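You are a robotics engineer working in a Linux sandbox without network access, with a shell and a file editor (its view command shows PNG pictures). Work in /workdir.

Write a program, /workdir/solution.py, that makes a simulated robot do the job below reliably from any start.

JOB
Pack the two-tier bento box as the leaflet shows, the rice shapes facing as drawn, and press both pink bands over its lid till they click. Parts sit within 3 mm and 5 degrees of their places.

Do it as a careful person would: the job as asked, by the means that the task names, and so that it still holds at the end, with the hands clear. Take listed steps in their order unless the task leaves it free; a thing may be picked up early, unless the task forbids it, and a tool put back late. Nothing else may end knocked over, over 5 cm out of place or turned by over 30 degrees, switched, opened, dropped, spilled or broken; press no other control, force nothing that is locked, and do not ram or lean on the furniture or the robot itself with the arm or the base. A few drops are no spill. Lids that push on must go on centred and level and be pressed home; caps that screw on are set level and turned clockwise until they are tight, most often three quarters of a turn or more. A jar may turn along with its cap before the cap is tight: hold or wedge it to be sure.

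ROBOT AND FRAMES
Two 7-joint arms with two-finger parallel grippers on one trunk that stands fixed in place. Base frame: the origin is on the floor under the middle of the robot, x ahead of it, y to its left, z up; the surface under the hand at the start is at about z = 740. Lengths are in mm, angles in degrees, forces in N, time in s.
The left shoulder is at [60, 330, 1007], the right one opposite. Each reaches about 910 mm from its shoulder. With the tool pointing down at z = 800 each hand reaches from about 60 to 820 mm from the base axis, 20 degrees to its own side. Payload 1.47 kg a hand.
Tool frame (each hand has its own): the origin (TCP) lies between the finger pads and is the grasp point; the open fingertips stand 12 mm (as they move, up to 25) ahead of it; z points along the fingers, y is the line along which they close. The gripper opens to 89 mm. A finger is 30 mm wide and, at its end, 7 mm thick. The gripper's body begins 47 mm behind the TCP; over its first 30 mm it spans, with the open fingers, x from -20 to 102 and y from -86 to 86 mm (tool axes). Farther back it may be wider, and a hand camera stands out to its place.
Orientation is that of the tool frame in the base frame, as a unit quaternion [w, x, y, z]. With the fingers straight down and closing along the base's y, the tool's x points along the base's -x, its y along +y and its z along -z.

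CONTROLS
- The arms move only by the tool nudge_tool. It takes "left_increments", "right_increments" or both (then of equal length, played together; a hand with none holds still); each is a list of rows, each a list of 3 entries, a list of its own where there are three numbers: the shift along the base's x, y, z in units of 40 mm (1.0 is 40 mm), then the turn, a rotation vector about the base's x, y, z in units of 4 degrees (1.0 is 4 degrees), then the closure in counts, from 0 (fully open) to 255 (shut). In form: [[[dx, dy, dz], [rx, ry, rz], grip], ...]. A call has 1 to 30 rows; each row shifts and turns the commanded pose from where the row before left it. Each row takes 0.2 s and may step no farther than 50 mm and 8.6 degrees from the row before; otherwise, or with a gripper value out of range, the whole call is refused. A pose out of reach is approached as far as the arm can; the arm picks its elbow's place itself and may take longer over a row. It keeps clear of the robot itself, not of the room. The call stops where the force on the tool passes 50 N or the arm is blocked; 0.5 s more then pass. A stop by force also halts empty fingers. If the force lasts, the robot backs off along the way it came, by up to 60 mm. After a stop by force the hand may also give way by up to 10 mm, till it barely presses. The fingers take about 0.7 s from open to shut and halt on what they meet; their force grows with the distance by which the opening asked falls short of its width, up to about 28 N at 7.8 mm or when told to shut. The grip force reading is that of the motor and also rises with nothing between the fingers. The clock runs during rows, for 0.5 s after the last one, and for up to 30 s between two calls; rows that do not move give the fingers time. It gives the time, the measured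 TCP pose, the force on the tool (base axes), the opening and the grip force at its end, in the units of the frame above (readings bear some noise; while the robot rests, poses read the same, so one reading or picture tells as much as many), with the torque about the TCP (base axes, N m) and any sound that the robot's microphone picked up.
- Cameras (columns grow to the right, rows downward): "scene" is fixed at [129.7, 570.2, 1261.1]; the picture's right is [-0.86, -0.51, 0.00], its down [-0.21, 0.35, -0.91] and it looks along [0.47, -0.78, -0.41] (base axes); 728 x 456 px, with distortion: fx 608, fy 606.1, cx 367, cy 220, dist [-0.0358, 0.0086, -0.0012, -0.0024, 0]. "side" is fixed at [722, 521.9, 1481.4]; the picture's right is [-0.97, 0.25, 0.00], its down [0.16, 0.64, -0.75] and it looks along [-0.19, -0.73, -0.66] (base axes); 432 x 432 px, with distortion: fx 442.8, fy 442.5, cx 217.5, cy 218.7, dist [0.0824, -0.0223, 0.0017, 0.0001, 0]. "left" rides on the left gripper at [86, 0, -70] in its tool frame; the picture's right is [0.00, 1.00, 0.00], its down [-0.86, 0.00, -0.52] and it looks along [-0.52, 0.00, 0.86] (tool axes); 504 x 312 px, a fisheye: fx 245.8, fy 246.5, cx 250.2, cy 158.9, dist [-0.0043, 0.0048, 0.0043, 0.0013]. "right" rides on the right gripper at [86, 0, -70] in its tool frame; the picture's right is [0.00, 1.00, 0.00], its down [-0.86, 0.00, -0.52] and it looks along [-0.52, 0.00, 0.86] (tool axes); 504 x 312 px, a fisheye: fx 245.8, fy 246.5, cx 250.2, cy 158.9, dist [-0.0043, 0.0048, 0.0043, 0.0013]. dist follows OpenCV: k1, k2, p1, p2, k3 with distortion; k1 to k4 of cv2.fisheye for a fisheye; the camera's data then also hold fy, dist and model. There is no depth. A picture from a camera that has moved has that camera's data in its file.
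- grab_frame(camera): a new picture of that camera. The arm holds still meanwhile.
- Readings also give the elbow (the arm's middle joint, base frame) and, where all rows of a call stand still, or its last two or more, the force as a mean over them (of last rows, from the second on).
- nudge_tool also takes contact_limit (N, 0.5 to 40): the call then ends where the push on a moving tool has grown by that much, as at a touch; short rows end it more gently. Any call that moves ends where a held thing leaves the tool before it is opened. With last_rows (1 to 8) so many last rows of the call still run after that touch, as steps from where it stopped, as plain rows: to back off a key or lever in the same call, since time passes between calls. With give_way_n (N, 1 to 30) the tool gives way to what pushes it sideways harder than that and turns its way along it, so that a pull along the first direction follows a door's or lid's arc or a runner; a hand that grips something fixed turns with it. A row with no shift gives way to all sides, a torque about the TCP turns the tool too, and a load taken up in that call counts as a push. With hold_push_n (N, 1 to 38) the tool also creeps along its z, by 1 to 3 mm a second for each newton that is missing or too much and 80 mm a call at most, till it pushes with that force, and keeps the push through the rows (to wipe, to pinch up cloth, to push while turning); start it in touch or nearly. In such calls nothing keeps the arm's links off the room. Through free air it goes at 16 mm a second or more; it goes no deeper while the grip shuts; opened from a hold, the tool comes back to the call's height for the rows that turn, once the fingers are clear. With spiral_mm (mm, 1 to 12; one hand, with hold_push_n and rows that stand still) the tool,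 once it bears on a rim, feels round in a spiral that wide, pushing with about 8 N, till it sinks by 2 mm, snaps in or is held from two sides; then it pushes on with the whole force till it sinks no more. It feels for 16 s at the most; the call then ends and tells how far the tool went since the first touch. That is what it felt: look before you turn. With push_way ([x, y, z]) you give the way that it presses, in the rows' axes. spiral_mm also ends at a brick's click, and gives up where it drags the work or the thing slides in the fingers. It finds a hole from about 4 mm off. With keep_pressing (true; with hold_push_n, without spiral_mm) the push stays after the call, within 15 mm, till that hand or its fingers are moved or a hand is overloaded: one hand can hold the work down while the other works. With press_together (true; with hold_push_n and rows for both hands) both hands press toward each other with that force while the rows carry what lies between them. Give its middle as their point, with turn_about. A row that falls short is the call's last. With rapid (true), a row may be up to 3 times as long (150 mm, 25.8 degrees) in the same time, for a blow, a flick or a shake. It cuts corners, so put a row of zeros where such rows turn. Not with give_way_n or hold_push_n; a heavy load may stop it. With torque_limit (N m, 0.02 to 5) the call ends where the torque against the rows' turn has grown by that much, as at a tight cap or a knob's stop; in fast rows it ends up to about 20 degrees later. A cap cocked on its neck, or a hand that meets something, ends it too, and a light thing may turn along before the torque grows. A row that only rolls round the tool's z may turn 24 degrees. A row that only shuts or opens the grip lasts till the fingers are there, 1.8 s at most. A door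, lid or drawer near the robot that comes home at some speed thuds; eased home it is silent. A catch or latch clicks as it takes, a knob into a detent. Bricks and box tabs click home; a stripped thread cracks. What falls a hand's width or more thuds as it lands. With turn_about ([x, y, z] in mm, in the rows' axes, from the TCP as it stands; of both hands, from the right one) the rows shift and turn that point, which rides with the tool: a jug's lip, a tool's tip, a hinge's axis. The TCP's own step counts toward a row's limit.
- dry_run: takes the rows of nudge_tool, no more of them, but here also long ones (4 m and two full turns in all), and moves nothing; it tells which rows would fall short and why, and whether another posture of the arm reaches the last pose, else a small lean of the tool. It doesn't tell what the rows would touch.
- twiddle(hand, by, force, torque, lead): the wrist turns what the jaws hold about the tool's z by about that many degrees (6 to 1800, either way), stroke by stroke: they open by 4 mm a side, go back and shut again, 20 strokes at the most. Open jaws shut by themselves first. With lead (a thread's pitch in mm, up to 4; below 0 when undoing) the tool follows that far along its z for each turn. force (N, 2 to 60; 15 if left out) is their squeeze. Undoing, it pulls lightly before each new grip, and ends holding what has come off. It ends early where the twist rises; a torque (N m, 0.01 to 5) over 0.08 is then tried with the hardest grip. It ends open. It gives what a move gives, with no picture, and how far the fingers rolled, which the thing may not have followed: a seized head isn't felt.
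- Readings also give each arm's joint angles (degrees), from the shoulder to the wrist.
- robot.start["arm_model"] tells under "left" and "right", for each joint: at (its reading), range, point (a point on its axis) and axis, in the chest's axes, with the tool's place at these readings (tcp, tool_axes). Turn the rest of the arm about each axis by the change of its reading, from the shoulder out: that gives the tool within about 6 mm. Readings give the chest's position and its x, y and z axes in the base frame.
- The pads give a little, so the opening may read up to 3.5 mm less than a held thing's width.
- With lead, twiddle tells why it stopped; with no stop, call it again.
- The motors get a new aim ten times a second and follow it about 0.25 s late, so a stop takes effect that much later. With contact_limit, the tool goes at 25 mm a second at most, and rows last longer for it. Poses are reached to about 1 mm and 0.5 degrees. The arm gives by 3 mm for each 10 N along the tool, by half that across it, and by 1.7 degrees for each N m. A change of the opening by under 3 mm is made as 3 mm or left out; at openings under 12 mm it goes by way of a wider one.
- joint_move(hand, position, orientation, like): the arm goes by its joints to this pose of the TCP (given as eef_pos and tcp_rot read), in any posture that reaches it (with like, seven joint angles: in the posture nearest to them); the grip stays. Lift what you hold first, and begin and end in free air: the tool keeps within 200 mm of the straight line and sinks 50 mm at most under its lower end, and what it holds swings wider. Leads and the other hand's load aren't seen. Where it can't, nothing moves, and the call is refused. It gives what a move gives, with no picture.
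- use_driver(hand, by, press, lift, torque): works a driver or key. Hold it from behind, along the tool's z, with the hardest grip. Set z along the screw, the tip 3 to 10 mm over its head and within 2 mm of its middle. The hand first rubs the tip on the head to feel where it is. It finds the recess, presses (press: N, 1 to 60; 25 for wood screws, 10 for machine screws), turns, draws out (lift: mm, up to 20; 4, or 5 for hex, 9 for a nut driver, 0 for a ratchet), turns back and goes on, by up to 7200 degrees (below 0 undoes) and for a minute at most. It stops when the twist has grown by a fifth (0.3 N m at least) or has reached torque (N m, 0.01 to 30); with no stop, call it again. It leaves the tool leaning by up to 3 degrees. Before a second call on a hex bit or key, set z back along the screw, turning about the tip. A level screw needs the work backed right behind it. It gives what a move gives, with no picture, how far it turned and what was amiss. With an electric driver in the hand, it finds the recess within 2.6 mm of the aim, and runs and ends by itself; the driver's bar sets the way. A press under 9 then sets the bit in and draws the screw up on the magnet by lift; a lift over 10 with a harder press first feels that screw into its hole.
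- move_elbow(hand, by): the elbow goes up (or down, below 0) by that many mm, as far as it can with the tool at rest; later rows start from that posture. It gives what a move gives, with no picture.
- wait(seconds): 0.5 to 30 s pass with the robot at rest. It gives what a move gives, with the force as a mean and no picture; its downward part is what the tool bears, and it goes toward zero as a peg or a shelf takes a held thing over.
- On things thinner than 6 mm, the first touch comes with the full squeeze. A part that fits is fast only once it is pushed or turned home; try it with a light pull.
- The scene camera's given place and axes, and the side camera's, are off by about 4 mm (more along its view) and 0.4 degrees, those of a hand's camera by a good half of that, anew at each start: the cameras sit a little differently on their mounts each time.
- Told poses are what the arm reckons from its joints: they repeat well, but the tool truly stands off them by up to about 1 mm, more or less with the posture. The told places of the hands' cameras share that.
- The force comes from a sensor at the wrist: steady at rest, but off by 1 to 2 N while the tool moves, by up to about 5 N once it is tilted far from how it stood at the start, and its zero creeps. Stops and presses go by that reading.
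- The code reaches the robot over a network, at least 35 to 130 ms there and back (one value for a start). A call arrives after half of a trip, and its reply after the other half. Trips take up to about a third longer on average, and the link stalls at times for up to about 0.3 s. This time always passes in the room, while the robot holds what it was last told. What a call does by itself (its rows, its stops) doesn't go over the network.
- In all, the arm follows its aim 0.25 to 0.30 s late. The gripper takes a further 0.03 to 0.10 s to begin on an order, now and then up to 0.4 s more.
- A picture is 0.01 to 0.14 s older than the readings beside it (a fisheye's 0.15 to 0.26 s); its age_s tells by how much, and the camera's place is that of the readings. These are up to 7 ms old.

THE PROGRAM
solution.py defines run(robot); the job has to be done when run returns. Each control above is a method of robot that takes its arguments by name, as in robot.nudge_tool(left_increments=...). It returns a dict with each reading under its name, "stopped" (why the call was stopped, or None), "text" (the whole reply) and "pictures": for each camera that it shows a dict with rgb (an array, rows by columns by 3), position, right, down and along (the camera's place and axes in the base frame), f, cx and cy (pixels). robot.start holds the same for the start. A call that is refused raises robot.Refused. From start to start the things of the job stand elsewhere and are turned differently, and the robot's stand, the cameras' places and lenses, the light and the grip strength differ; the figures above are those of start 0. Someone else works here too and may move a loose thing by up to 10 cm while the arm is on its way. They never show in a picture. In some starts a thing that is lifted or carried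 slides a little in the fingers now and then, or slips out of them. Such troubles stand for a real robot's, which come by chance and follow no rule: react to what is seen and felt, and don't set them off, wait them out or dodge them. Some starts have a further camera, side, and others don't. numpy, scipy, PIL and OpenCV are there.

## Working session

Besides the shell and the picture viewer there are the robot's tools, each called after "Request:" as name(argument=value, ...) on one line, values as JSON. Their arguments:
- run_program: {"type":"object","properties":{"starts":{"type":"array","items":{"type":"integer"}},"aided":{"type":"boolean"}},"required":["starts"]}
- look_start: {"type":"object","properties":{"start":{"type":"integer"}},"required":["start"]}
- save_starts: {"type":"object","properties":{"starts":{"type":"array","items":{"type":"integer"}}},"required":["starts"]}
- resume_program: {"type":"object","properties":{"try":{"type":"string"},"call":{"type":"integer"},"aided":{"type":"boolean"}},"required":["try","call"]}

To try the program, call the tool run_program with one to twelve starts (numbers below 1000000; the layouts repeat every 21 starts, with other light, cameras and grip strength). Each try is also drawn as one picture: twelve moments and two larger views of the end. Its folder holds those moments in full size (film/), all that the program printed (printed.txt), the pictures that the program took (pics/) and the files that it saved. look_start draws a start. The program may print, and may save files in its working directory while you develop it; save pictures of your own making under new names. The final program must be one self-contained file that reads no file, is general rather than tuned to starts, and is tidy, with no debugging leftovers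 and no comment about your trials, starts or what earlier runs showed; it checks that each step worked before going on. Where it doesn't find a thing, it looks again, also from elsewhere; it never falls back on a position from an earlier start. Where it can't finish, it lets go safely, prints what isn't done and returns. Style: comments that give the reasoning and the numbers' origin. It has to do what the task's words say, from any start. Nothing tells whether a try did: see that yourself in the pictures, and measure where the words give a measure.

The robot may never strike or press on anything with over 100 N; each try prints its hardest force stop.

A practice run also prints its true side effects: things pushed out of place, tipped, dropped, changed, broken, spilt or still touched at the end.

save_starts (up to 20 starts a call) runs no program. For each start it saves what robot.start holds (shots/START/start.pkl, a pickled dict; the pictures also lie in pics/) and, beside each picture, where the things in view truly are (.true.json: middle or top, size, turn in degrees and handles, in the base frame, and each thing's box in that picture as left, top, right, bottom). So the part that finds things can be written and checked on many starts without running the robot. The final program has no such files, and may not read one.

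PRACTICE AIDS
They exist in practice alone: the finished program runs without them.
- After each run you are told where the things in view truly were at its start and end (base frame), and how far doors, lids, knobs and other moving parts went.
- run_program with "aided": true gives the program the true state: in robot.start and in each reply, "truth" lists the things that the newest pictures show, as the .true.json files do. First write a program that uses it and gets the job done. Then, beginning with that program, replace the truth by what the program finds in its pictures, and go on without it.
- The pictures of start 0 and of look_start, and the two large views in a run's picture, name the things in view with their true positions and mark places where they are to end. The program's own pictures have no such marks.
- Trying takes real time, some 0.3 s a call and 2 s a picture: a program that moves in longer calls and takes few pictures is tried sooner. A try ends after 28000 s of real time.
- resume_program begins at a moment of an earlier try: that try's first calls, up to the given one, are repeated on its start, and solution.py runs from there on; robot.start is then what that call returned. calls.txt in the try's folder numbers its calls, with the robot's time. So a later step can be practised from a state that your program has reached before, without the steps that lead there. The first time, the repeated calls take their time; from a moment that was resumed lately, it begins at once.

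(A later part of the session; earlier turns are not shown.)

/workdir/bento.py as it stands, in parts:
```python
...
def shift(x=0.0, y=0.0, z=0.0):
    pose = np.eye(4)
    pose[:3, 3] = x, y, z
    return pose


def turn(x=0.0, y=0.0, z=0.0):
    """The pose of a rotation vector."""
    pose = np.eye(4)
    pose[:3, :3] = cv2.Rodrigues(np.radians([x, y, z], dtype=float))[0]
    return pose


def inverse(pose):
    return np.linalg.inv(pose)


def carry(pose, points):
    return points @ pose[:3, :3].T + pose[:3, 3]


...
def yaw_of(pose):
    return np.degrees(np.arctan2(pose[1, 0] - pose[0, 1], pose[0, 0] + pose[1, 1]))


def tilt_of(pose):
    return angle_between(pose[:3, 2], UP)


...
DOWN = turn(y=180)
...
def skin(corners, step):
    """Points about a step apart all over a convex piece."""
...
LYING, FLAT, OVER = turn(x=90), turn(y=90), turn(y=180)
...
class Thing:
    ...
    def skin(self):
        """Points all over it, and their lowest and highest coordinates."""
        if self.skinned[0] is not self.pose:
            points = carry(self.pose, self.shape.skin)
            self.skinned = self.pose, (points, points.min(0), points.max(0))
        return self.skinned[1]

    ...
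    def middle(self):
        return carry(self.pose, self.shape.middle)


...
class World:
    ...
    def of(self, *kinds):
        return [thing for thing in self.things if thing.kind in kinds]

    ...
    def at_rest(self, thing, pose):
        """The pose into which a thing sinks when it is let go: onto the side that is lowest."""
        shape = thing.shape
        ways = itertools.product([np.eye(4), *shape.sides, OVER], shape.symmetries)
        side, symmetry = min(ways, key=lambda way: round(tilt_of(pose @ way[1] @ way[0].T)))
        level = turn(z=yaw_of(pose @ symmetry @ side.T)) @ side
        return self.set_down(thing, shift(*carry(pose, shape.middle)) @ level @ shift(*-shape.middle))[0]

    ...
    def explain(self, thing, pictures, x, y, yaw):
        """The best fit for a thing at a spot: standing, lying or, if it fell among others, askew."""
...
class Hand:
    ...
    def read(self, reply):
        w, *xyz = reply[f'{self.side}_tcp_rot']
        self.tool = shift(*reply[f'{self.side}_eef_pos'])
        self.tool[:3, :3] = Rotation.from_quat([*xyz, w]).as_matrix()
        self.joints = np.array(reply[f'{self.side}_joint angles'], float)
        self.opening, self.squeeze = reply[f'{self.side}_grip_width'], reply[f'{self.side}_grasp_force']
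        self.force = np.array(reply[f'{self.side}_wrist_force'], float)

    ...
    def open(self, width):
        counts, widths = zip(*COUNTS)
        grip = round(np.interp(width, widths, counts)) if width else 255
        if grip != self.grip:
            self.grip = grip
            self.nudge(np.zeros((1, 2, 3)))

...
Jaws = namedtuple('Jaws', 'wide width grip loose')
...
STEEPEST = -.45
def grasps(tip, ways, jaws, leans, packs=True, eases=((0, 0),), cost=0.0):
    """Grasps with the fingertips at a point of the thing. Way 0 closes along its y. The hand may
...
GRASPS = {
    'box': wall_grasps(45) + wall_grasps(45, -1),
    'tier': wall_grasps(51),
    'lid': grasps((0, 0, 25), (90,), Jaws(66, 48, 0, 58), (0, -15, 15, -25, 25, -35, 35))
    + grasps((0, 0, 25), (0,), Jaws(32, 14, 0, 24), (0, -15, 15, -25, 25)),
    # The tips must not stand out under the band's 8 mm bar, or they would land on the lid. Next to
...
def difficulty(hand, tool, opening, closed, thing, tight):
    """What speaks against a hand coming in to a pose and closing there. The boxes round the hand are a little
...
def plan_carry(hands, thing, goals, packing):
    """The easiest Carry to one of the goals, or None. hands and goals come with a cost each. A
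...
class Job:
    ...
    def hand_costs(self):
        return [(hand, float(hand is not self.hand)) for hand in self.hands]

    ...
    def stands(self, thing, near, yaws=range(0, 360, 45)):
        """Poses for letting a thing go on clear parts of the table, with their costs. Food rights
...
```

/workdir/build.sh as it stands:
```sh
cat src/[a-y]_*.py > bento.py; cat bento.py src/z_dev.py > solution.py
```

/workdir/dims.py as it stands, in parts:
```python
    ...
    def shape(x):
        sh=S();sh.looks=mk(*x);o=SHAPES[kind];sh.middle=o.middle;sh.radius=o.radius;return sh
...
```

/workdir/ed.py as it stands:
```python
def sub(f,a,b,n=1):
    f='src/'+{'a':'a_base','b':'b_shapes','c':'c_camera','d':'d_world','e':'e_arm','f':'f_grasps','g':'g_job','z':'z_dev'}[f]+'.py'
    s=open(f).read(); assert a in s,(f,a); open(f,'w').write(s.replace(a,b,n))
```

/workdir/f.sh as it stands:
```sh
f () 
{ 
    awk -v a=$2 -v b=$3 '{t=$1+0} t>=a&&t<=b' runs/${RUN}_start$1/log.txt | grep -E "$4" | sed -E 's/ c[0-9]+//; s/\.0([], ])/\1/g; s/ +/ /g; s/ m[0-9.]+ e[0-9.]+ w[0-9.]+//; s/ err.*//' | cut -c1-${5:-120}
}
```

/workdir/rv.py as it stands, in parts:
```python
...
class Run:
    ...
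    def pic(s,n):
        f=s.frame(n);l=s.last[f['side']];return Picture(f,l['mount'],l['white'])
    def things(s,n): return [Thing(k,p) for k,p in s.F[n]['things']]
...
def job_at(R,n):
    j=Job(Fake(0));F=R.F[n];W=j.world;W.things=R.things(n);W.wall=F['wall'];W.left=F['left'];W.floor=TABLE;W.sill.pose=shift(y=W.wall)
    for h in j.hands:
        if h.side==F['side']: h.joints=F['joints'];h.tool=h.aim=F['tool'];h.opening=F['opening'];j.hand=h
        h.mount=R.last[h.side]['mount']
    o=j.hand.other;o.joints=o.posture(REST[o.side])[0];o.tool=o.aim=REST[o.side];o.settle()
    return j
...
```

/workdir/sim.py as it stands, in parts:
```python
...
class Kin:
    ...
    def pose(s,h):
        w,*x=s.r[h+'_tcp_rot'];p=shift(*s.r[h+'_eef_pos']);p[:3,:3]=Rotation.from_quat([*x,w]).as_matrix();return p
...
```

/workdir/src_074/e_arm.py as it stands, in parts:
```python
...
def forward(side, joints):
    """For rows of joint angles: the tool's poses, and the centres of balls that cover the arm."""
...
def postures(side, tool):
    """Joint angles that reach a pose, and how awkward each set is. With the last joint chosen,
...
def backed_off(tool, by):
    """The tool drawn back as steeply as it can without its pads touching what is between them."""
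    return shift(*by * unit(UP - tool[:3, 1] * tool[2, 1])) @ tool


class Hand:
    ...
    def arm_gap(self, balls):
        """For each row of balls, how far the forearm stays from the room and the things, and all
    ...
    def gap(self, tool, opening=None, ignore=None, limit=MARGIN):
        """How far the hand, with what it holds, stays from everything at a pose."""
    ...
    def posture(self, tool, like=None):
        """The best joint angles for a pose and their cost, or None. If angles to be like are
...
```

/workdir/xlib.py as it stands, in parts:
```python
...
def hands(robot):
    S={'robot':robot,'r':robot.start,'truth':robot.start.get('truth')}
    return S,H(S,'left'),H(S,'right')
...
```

View /workdir/v/a.png

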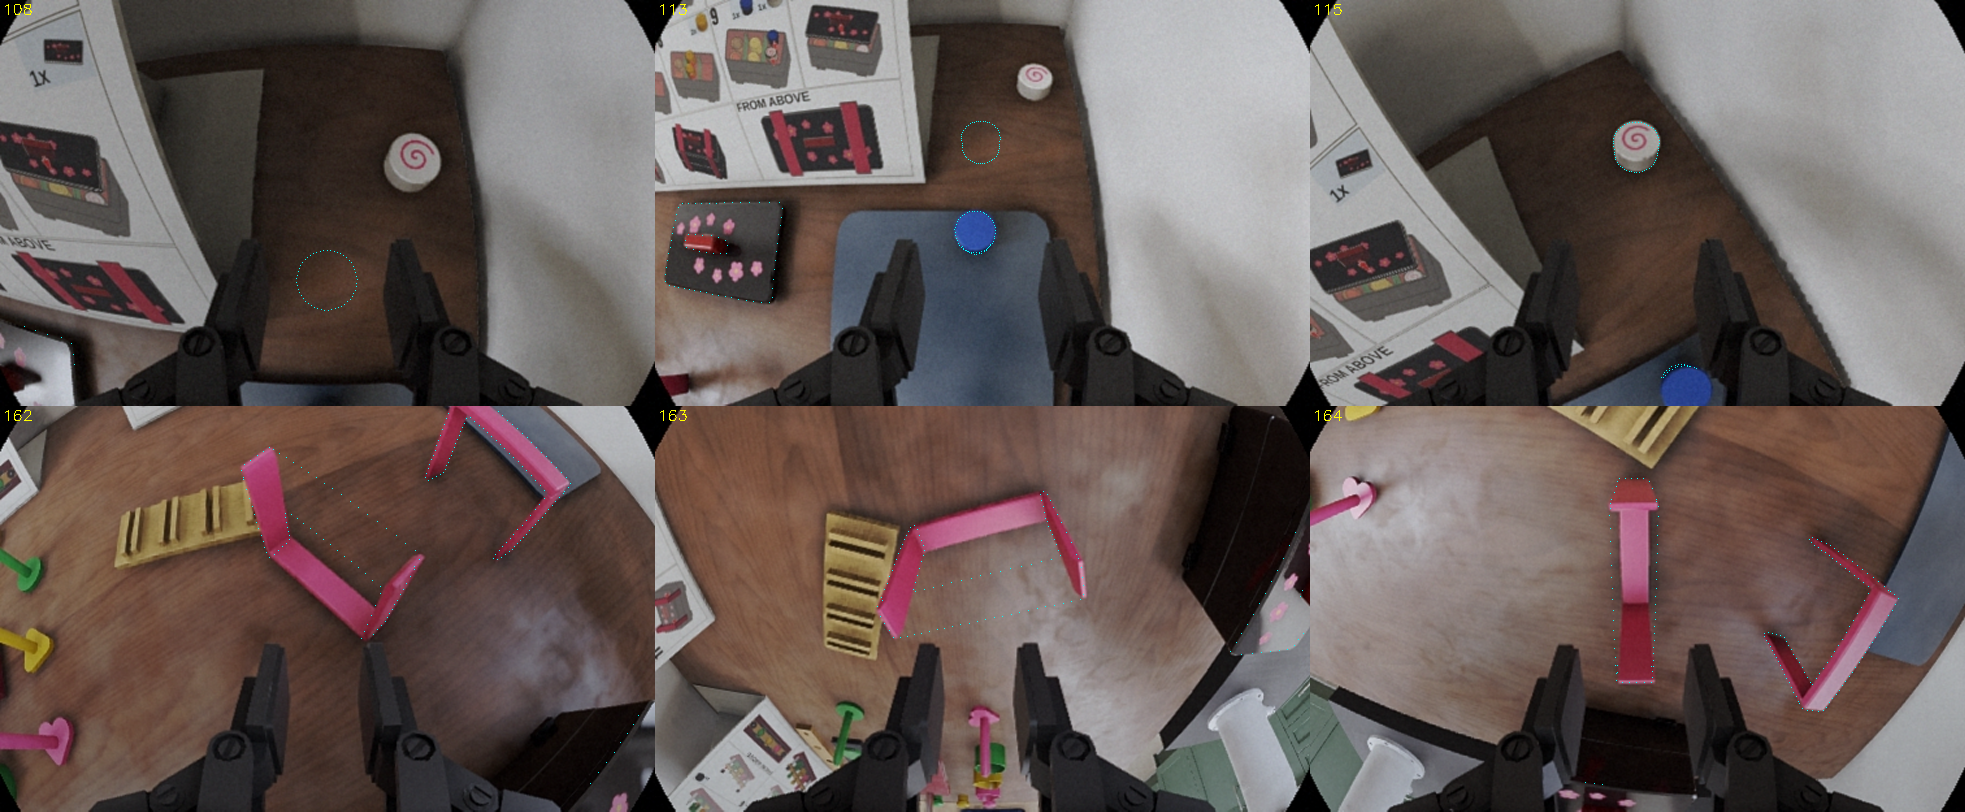

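```bash
cd /workdir; sed -n '/^def credit/,/^class/p' src/d_world.py | head -20; sed -n '/    def set_down/,/    def find_wall/p' src/d_world.py | head -130; grep -n "sides\|upside_down\|OVER\|FLAT =" src/[acdeg]*.py | cut -c1-170
```

```text
def credit(result):
    """A thing is taken to lean or to lie only if that fits clearly better."""
    return (result.merit * result.outlined) ** .5 * np.interp(tilt_of(result.pose), (0, 18, 50), (1, .95, .9))


def sides(thing):
    """The sides that a thing may lie on. Food may have tumbled before the job began."""
    if not thing.fallen:
        return list(thing.shape.sides) * (thing.kind in FOOD)
    return list(thing.shape.sides) + [OVER] * (thing.kind in ('cup', 'pot'))


def nearest(pictures, point, count):
    pictures = [picture for picture in pictures if picture.shows(point)]
    return sorted(pictures, key=lambda picture: np.linalg.norm(picture.eye - point))[:count]


class World:
    def set_down(self, thing, pose):
        """The pose raised or lowered until the thing rests on the ground; by the tray's edge
        that may be either of two heights. What has fallen may also rest on other things."""
        low = carry(pose, thing.shape.corners)[:, 2].min()
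        around = carry(pose, thing.shape.middle)[:2] + [(0, 0), (12, 0), (-12, 0), (0, 12), (0, -12)]
        rises = list(np.unique(self.ground(around, thing)) - low)
        # Astride the box, a band hangs 8 mm over the table.
        if thing.fallen and thing.kind == 'band':
            rises.append(TABLE + 8 - low)
        if thing.fallen and (perch := self.perch(thing, carry(pose, thing.shape.skin))) not in rises:
            rises.append(perch)
        return [shift(z=rise) @ pose for rise in rises]

    def at_rest(self, thing, pose):
        """The pose into which a thing sinks when it is let go: onto the side that is lowest."""
        shape = thing.shape
        ways = itertools.product([np.eye(4), *shape.sides, OVER], shape.symmetries)
        side, symmetry = min(ways, key=lambda way: round(tilt_of(pose @ way[1] @ way[0].T)))
        level = turn(z=yaw_of(pose @ symmetry @ side.T)) @ side
        return self.set_down(thing, shift(*carry(pose, shape.middle)) @ level @ shift(*-shape.middle))[0]

    def fit(self, thing, start, pictures, freedom, reaches=NARROW):
        """A fit among the known things. What is in the tier also fits, smaller and farther off,
        under the tier's floor, so a fit under the ground is worth nothing."""
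        result = fit(thing, start, pictures, self.things, freedom, reaches)
        middle = carry(result.pose, thing.shape.middle)
        return result if middle[2] > self.ground(middle, thing) or thing.kind not in FOOD else Fit(result.pose)

    def refine(self, thing, start, pictures):
        """Fits a thing from a start. A divider may lean by 18 degrees in the rack's wide slots.
        Food may lean from the table onto the tray's edge, so it is tried with a free tilt too; a
        small tilt is put down to the fit."""
        if thing.kind == 'divider' and tilt_of(start) < 50:
            top = shift(*carry(start, 25 * UP)) @ turn(z=yaw_of(start))
            return max((self.fit(thing, pose, pictures, STANDING) for lean in (0, -18, 18)
                        for pose in self.set_down(thing, top @ turn(y=lean) @ shift(z=-25))), key=credit)
        if thing.kind not in FOOD or thing.kind in BALLS or tilt_of(start) > 50:
            return self.fit(thing, start, pictures, STANDING)
        free = self.fit(thing, start, pictures, FREE)
        upright = shift(*carry(free.pose, thing.shape.middle)) @ turn(z=yaw_of(free.pose))
        standing = max((self.fit(thing, pose, pictures, STANDING, NARROW[1:])
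                        for pose in self.set_down(thing, upright @ shift(*-thing.shape.middle))),
                       key=lambda result: result.merit)
        around, lowest = carry(free.pose, thing.shape.corners * 1.6), carry(free.pose, thing.shape.corners)[:, 2].min()
        propped = np.ptp(self.ground(around)) > 0 and abs(lowest - TABLE) < 4.5
        return free if propped and 8 < tilt_of(free.pose) < 45 and free.merit > 1.05 * standing.merit else standing

    def explain(self, thing, pictures, x, y, yaw):
        """The best fit for a thing at a spot: standing, lying or, if it fell among others, askew."""
        shape = thing.shape
        standing = [turn(z=yaw + more) for more in range(0, shape.repeat * (thing.kind in FOOD) or 1, 40)]
        lying = [turn(z=yaw + more) @ side for more in range(0, 360, 30) for side in sides(thing)]
        pictures = nearest(pictures, np.array([x, y, TABLE + shape.section]), 8)

        def best(turns, count):
            rough = [self.fit(thing, start, pictures[:3], ROUGH, (9, 6, 3, 2)) for t in turns
                     for start in self.set_down(thing, shift(x, y) @ t @ shift(*-shape.middle))]
            return sorted(rough, key=lambda result: -result.merit)[:count]

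        roughs = best(standing, 3) + best(lying, 1 + 2 * thing.fallen)
        starts = [start for rough in roughs for start in self.set_down(thing, rough.pose)]
        # The pot's bright cap leads the fit, and its dull body may be on either side of that or on top.
        if thing.kind == 'pot':
            for start in [start for start in starts if tilt_of(start) > 50]:
                starts.append(self.at_rest(thing, start @ about(23 * UP, OVER)))
                starts += self.set_down(thing, shift(*carry(start, 23 * UP)) @ OVER) * thing.fallen
        level = max((self.refine(thing, start, pictures) for start in starts), key=credit)
        if not thing.fallen or self.gap(shift(z=12) @ level.pose, shape.bounds, (thing,), 10) >= 10:
            return level
        askew = max((self.fit(thing, rough.pose, pictures, FREE, (12, 9, 9, 6, 4, 2.5, 2, 2))
                     for rough in roughs), key=lambda result: result.merit)
        return askew if askew.merit > 1.2 * level.merit else level

    def sightings(self, kind, pictures, area, count, fallen=False):
        """What looks like a thing of a kind in an area (x and y ranges) and is not known yet,
        the likeliest first. The leaflet's drawings of the parts seem to lie behind it."""
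        shape, grid, places, found = SHAPES[kind], cells(*area), [], []
        floors = [self.ground(grid) if kind in FOOD or fallen and kind == 'divider' else TABLE]
        known = self.things
        if fallen:
            # It may lie on a rim or on the lid, or in front of things that are of another colour.
            floors += [TABLE + 45, TABLE + 90]
            known = [thing for thing in known if any({kind, thing.kind} <= set(alike) for alike in ALIKE + ([kind],))]
        # Food that lies looks much like food that stands; a divider or a band does not.
        for side, floor in itertools.product([None] + list(shape.sides[:fallen and kind not in FOOD]), floors):
            heights = floor + (shape.section if side is None else np.ptp(carry(side, shape.corners)[:, 2]))
            share, weight = section(grid, heights, pictures, lambda p: p.share(shape.looks[0][0]), known)
            share *= self.leaflet_gap(*grid.transpose(2, 0, 1), heights) > 0
            places += spots(shape, grid, share, weight, count, side)
        places = sorted(places, reverse=True)[:count]
        for contrast, x, y, yaw in places:
            if contrast > .45 * places[0][0]:
                thing = Thing(kind, shift(x, y, TABLE))
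                thing.fallen = fallen
                best = self.explain(thing, pictures, x, y, yaw)
                # Other people's things on the left include some that look much like food.
                thing.pose, thing.score = best.pose, best.merit * (.4 if kind in FOOD and y > self.left else 1)
                taken = any(np.linalg.norm(other.middle - thing.middle) < 16 and other.kind not in ('tray', 'rack')
                            and .75 < other.shape.radius / shape.radius < 1.33 for other in self.things)
                if thing.score > .04 and self.leaflet_gap(*thing.middle) > 0 and not taken:
                    found.append(thing)
        return sorted(found, key=lambda thing: -thing.score)

    def search(self, kinds, pictures):
        """Kinds that share a colour are searched for together: the best sharing out of the spots wins."""
        options = {kind: [None] + self.sightings(kind, pictures, self.area(), len(kinds) + 3) for kind in set(kinds)}
        choices = ([thing for thing in choice if thing] for choice in itertools.product(*map(options.get, kinds)))
        return max((choice for choice in choices
                    if all(np.linalg.norm(a.middle - b.middle) > 22 for a, b in itertools.combinations(choice, 2))),
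                   key=lambda choice: sum(thing.score for thing in choice))

    def search_again(self, thing, pictures, place, within):
        """The likeliest poses, round a place, of a thing that is no longer where it was."""
        area = [(max(low, min(at, high) - within), min(high, max(at, low) + within))
                for (low, high), at in zip(self.area(), place)]
        with self.without([thing]):
            return [sighting.pose for sighting in self.sightings(thing.kind, pictures, area, 4, thing.fallen)[:2]]
src/c_camera.py:138:        sides = np.roll(loop, -1, 0) - loop
src/c_camera.py:140:        lengths = np.linalg.norm(np.cross(sides, unit(loop - self.eye)), axis=1) + 1e-9
src/c_camera.py:144:        points = loop[side] + sides[side] * (1 - (ends[side] - at) / lengths[side])[:, None]
src/c_camera.py:145:        return points, unit(np.cross(sides[side], points - self.eye))
src/c_camera.py:291:    same for the sides that fit worst; a box that was moved lengthwise still has its long sides on
src/d_world.py:77:def sides(thing):
src/d_world.py:78:    """The sides that a thing may lie on. Food may have tumbled before the job began."""
src/d_world.py:80:        return list(thing.shape.sides) * (thing.kind in FOOD)
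src/d_world.py:81:    return list(thing.shape.sides) + [OVER] * (thing.kind in ('cup', 'pot'))
src/d_world.py:245:        ways = itertools.product([np.eye(4), *shape.sides, OVER], shape.symmetries)
src/d_world.py:280:        lying = [turn(z=yaw + more) @ side for more in range(0, 360, 30) for side in sides(thing)]
src/d_world.py:293:                starts.append(self.at_rest(thing, start @ about(23 * UP, OVER)))
src/d_world.py:294:                starts += self.set_down(thing, shift(*carry(start, 23 * UP)) @ OVER) * thing.fallen
src/d_world.py:313:        for side, floor in itertools.product([None] + list(shape.sides[:fallen and kind not in FOOD]), floors):
src/e_arm.py:330:        """Postures to both sides of the straight way between two, at their height and a little over it."""
src/g_job.py:11:# Both arms reach here from all sides, and the kit stands farther out.
src/g_job.py:171:            thing.pose = thing.pose @ thing.shape.upside_down
src/g_job.py:210:        """Looks down from higher up and from three sides, keeping whatever the hand holds as it
src/g_job.py:244:        hand.travel(backed_off(tool, HOVER), then=tool)
src/g_job.py:270:        hand.go(shift(z=HOVER - 10) @ hand.aim)
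src/g_job.py:301:        hand.go(backed_off(hand.aim, HOVER - 15))
src/g_job.py:310:            tilts += [(side, 100) for side in thing.shape.sides]
src/g_job.py:315:            tilts.append((OVER, 200))
src/g_job.py:556:        hand.travel(shift(z=HOVER) @ tool, then=tool)
src/g_job.py:565:            hand.go(shift(z=HOVER) @ tool)
src/g_job.py:622:        hand.go(shift(z=HOVER) @ hand.aim)
src/g_job.py:642:            hand.go(shift(z=HOVER) @ tool, 10)
src/g_job.py:651:        hand.go(shift(z=HOVER) @ hand.aim, 5)
```

```bash
cd /workdir; cat > t58.py <<'E'
from rv import *
R=Run('074_147');j=job_at(R,122);t=j.world.of('fish cake')[0];h=j.hands[1]
print(t.pose[:3,3],j.world.wall,j.world.things[0].pose[:3,3])
res=[]
for g in GRASPS['fish cake']:
    for s in t.shape.symmetries:
        tool=t.pose@s@g.pose
        if tool[2,2]<STEEPEST and h.posture(tool):
            res.append((round(min(h.gap(backed_off(tool,b),g.jaws.wide,t) for b in (0,30,55)),1),round(min(h.gap(backed_off(tool,b),g.jaws.width+5,t) for b in (0,30,55)),1),tool[:3,2].round(2).tolist()))
print(len(res),sorted(res)[::-1][:5])
res=[]
spot=shift(*t.middle[:2],t.skin[2][2]-2.5)
for way in range(0,360,15):
    for lean in (-45,-33,33,45,57):
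        c=carry(turn(z=way)@turn(y=lean),np.array([15.5*np.sign(lean),0,0]))
        g,=grasps(-c,(way,),Jaws(0,0,0,0),(lean,))
        tool=spot@g.pose
        if h.posture(tool): res.append((round(difficulty(h,tool,0,0,t,1),1),way,lean,round(h.gap(tool,0,t),1),tool[:3,2].round(2).tolist()))
print(*sorted(res)[:8],sep='\n')
E
OMP_NUM_THREADS=1 python t58.py; sed -n '/    def gap/,/    def glide/p' src/e_arm.py | head -75
```

```text
[ 972.2 -539.3  740. ] -598.0 [ 860. -439.  740.]
0 []

    def gap(self, tool, opening=None, ignore=None, limit=MARGIN):
        """How far the hand, with what it holds, stays from everything at a pose."""
        boxes = hand_boxes(round(self.opening if opening is None else opening, 1))
        gap = self.world.gap(tool, boxes, (ignore, self.load), limit)
        if self.load and ignore is not self.load:
            carried = self.load, *self.load.contents.values()
            gap = min(gap, self.world.gap(tool @ self.held, self.load.shape.bounds, carried, limit))
        return gap

    def shunned(self, joints):
        return (np.abs(joints[:, None] - self.refused).max(2) < 10).any(1)

    def posture(self, tool, like=None):
        """The best joint angles for a pose and their cost, or None. If angles to be like are
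        given, that counts for more than ease."""
        joints, cost = postures(self.side, tool)
        if len(joints):
            change = np.abs(joints - (self.joints if like is None else like)).max(1)
            cost = cost + change / (300 if like is None else 15)
            gaps = self.arm_gap(forward(self.side, joints)[1])
            cost = np.where((gaps > 5) & ~self.shunned(joints), cost + np.maximum(30 - gaps, 0) / 15, np.inf)
            if cost.min() < np.inf:
                return joints[cost.argmin()], cost.min()
        return None

    def is_near(self, tool):
        """Whether the arm gets to a pose in much the posture that it has, with room to spare."""
        joints, _ = postures(self.side, tool)
        now, then = forward(self.side, self.joints)[1], forward(self.side, joints)[1]
        # With the upper arm upright, its joints' angles say little; the elbow's place stands for them.
        alike = (np.abs(joints - self.joints)[:, 3:].max(1) < 25) & (np.linalg.norm(then - now, axis=2)[:, 0] < 130)
        return alike.any() and np.median(self.arm_gap(then[alike])) > min(self.arm_gap(now)[0] - 3, 5)

    def waypoints(self, start, end):
        """Cuts a move of the joints into pieces so short that the arm can take no other way."""
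        longest = np.array([45, 45, 45, 45, 60, 60, 150]) * (.6 if self.load else 1)
        return np.linspace(start, end, int(max(np.abs(end - start) / longest)) + 2)[1:]

    def way_is_clear(self, start, end, margin, slack):
        """Checks a straight way between two postures. slack: (place, gap) pairs of the journey's
        ends, which may lie closer to things than the margin."""
        if self.shunned(self.waypoints(start, end)).any():
            return False
        rough = forward(self.side, np.linspace(start, end, 9))[0]
        swept = np.abs(np.diff(rough[:, :3] @ (110, 80, 0, 1), axis=0)).sum() + np.abs(end - start).max()
        tools, balls = forward(self.side, np.linspace(start, end, int(swept / 16) + 3))
        # An arm that starts too near to something may leave, but not come nearer.
        gaps = self.arm_gap(balls)
        if gaps.min() < min(gaps[0] - 3, 0):
            return False
        for tool in tools:
            need = min([margin] + [gap - 1.5 + .15 * np.linalg.norm(tool[:2, 3] - place) for place, gap in slack])
            if self.gap(tool) < need - .01:
                return False
        return True

    def detours(self, start, end):
        """Postures to both sides of the straight way between two, at their height and a little over it."""
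        between = np.linspace(start, end, 4)
        tools, found = forward(self.side, between)[0], []
        line = np.linspace(tools[0, :3, 3], tools[-1, :3, 3], 4)
        line[:, 2], across = line[:, 2].max(), unit(np.cross(line[-1] - line[0], UP))
        ways = (0, 20), (0, 70), (-100, 5), (100, 5), (-190, 15), (190, 15)
        for i, (aside, up) in itertools.product(range(4), ways):
            via = shift(*line[i] + aside * across + up * UP - tools[i, :3, 3]) @ tools[i]
            found.append(via[0, 3] > FRONT and self.gap(via) >= MARGIN and self.posture(via, between[i]))
        return [posture[0] for posture in found if posture]

    def route(self, goal, like=None, margin=MARGIN):
        """Postures that lead to a pose, or None. joint_move heeds no obstacle, so each leg is checked
        here; legs are only checked once they are part of the shortest way that is left."""
        last = self.posture(goal, like)
        if last is None:
            return None
        nodes = [self.joints, last[0]]
```

```bash
cd /workdir; sed -n '/    def arm_gap/,/    def gap/p' src/e_arm.py; cat > t59.py <<'E'
from rv import *
R=Run('074_147');j=job_at(R,122);t=j.world.of('fish cake')[0];h=j.hands[1]
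res=[]
for g in GRASPS['fish cake']:
    for s in t.shape.symmetries:
        tool=t.pose@s@g.pose
        if tool[2,2]<STEEPEST:
            q,c=postures('right',tool)
            if len(q): res.append((round(float(h.arm_gap(forward('right',q)[1]).max()),1),round(float(min(h.gap(backed_off(tool,b),g.jaws.wide,t) for b in (0,30,55))),1),tool[:3,2].round(2).tolist(),round(float(c.min()),1)))
print(len(res),*sorted(res)[::-1][:4],sep='\n')
for lean in (45,51,57,62,68):
  for az in (-30,-20,-13,-5):
    g,=grasps((0,0,11),(180+az,),Jaws(46,33.8,31,41),(lean,));tool=shift(*t.pose[:3,3])@g.pose;q,c=postures('right',tool)
    print(lean,az,tool[:3,2].round(2).tolist(),len(q),len(q) and (round(float(h.arm_gap(forward('right',q)[1]).max())),round(float(c.min()),1)),round(float(h.gap(tool,46,t)),1))
E
OMP_NUM_THREADS=1 python t59.py
```

```text
    def arm_gap(self, balls):
        """For each row of balls, how far the forearm stays from the room and the things, and all
        from the other arm."""
        apart = np.linalg.norm(balls[:, :, None] - self.other.idle, axis=-1) - RADII - RADII[:, None] - 10
        forearm = balls[:, :-3]
        gaps, lowest = self.world.room_gap(forearm), forearm[..., 2].min(initial=np.inf) - RADII[0]
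        for thing in self.world.things[1:] + self.world.plungers:
            _, low, high = thing.skin
            if high[2] > lowest - 30 and thing is not self.load:
                gaps = np.minimum(gaps, np.linalg.norm(forearm - np.clip(forearm, low, high), axis=-1))
        return np.minimum((gaps - RADII[:-3]).min(1), apart.min((1, 2)))

    def gap(self, tool, opening=None, ignore=None, limit=MARGIN):
0
45 -30 [0.61, -0.35, -0.71] 0 0 -5.0
45 -20 [0.66, -0.24, -0.71] 0 0 0.9
45 -13 [0.69, -0.16, -0.71] 0 0 -4.1
45 -5 [0.7, -0.06, -0.71] 0 0 -9.9
51 -30 [0.67, -0.39, -0.63] 0 0 -8.7
51 -20 [0.73, -0.27, -0.63] 0 0 -0.3
51 -13 [0.76, -0.17, -0.63] 0 0 -3.2
51 -5 [0.77, -0.07, -0.63] 0 0 -9.5
57 -30 [0.73, -0.42, -0.54] 0 0 -11.9
57 -20 [0.79, -0.29, -0.54] 0 0 -1.3
57 -13 [0.82, -0.19, -0.54] 0 0 -2.3
57 -5 [0.84, -0.07, -0.54] 0 0 -9.2
62 -30 [0.76, -0.44, -0.47] 0 0 -14.1
62 -20 [0.83, -0.3, -0.47] 0 0 -2.8
62 -13 [0.86, -0.2, -0.47] 0 0 -2.1
62 -5 [0.88, -0.08, -0.47] 0 0 -9.0
68 -30 [0.8, -0.46, -0.37] 0 0 -16.3
68 -20 [0.87, -0.32, -0.37] 0 0 -4.3
68 -13 [0.9, -0.21, -0.37] 0 0 -3.6
68 -5 [0.92, -0.08, -0.37] 0 0 -8.7
```

```bash
cd /workdir; python - <<'E'
from ed import sub
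sub('d',"[OVER] * (thing.kind in ('cup', 'pot'))","[OVER] * (thing.kind in ('cup', 'pot', 'band'))")
E
sh build.sh; cat > t60.py <<'E'
from rv import *
import time
for nm,n in(('074_155',163),('074_155',245),('074_155',273),('069_140',162),('069_139',144)):
    R=Run(nm);j=job_at(R,n+1);t=min(j.world.of('band'),key=lambda t:np.linalg.norm(t.pose[:2,3]-R.F[n+1]['tool'][:2,3]) if nm!='069_140' else t.pose[0,3]);t.fallen=True
    t0=time.time();r=j.world.explain(t,[R.pic(n-1),R.pic(n)],*t.middle[:2],yaw_of(t.pose));print(nm,n,r.pose[:3,3],round(tilt_of(r.pose)),round(r.merit,2),round(time.time()-t0,1))
    if tilt_of(r.pose)>130:
        t.pose=r.pose
        for k in range(2):
            p=plan_carry(j.hand_costs(),t,j.stands(t,np.array([360,-236])),False)
            print('  ',p and (p.hand.side,round(tilt_of(t.pose@inverse(p.held)@DOWN)),round(tilt_of(p.goal)),round(tilt_of(p.goal@inverse(p.held)@DOWN)),p.goal[:3,3]),round(time.time()-t0,1))
            t.pose=j.world.at_rest(t,p.goal)
E
OMP_NUM_THREADS=1 python t60.py; RUN=074; . ./f.sh; f 153 1425 1620 "band|take|hover|grip|release" 130 | grep -v "==" | head -12; OMP_NUM_THREADS=1 python sm.py 074 3000 | tail -1 | sed -E 's/ \[[^]]*\]//g'
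```

```text
074_155 163 [541.8  -4.  840. ] 180 0.7 2.6
   ('right', 57, 90, 33, array([ 380. , -280. ,  750.5])) 2.9
   ('right', 0, 90, 0, array([ 380. , -280. ,  750.5])) 3.2
074_155 245 [506.7 -46.4 840. ] 180 0.71 2.3
   ('right', 57, 90, 33, array([ 380. , -280. ,  750.5])) 2.7
   ('left', 33, 0, 57, array([ 380. , -360. ,  739.5])) 3.1
074_155 273 [ 542.1 -159.7  740. ] 0 0.66 2.5
069_140 162 [337.9   9.8 747.6] 3 0.4 3.8
069_139 144 [337.4  27.3 748. ] 0 0.54 4.1
1435s p137 SETBACK the band has slipped out
1490s p146 locate band 546.7,-265.9,751 y-164.9 t90 m0.14 
1490s p146 ASIDE band
1490s p146 take right 493.1,-333.3,774.6 y-164.9 t33 [24 4 0 16]
1504s p147 hover 547.2,-265.2,750.5 y-164.9 t90 
1508s p147 SETBACK the jaws missed the band
1579s p158 locate band 360.8,-315.2,751 y14.8 t90 m0.62 
1579s p158 ASIDE band
1579s p158 take right 414.8,-248.1,774.6 y-165.2 t33 [24 4 0 16]
1587s p159 hover 360.9,-315.4,750.4 y14.9 t90 
1589s p159 grip 4.4 25.8 [0.5 0.9 0.4]
1602s p159 release 399.7,-278.4,739.8 y-89.9 t0.2 [-0.3 1.1 2.9] 26.1
   368:heart has slipped out; 430:REVERSED heart True; 478:heart has slipped out; 544:REVERSED heart False; 555:heart has moved; 626:REVERSED heart True; 716:REVERSED heart False; 823:REVERSED heart False; 1038:FEEL divider True; 1332:tomato has slipped out; 1476:roll has slipped out; 1514:REVERSED roll Falsex2; 1681:REVERSED roll False; 2077:band has slipped outx2
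```

```bash
cd /workdir; sh build.sh; cp bento.py solution.py; cp bento.py solution_keep.py; rm -rf src_075; cp -r src src_075; awk 'length>120' solution.py; grep -n -i "trial\|truth\|debug\|earlier run\|open(\|pickle\|import " solution.py | grep -v "self.open\|hand.open\|def open"; sed -n 1,40p solution.py; python - <<'E'
import ast,re
s=open('/workdir/solution.py').read();t=ast.parse(s)
names=[n.name for n in ast.walk(t) if isinstance(n,(ast.FunctionDef,ast.ClassDef))]+[x.id for n in t.body if isinstance(n,ast.Assign) for x in ast.walk(n.targets[0]) if isinstance(x,ast.Name)]
print('unused',[n for n in set(names) if len(re.findall(r'\b'+n+r'\b',s))<2],len(s.splitlines()))
E
```

```text
9:import itertools
10:from collections import namedtuple
11:from contextlib import contextmanager
12:from functools import lru_cache
14:import cv2
15:import numpy as np
16:from scipy import ndimage
17:from scipy.optimize import least_squares
18:from scipy.sparse.csgraph import dijkstra
19:from scipy.spatial import ConvexHull, cKDTree
20:from scipy.spatial.transform import Rotation
"""Packs the two-tier bento box as its leaflet shows.

The hand cameras survey the table and every part is fitted to its outline in the pictures. The
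box is carried to a clear place that both arms reach. Each part is then fetched with a grasp that
is planned round its neighbours, set down on the way where it has to be gripped otherwise, put in
its place, measured there and corrected if need be. Lengths are in mm, angles in degrees, forces
in N; a pose is a 4 x 4 matrix in the base frame unless its name says otherwise.
"""
import itertools
from collections import namedtuple
from contextlib import contextmanager
from functools import lru_cache

import cv2
import numpy as np
from scipy import ndimage
from scipy.optimize import least_squares
from scipy.sparse.csgraph import dijkstra
from scipy.spatial import ConvexHull, cKDTree
from scipy.spatial.transform import Rotation

TABLE = 740.0
UP = np.array([0.0, 0.0, 1.0])


class Setback(Exception):
    """A step did not work out; the job looks again and has another go."""


# ---------------------------------------------------------------------------------------- poses

def shift(x=0.0, y=0.0, z=0.0):
    pose = np.eye(4)
    pose[:3, 3] = x, y, z
    return pose


def turn(x=0.0, y=0.0, z=0.0):
    """The pose of a rotation vector."""
    pose = np.eye(4)
unused ['run'] 2419
```

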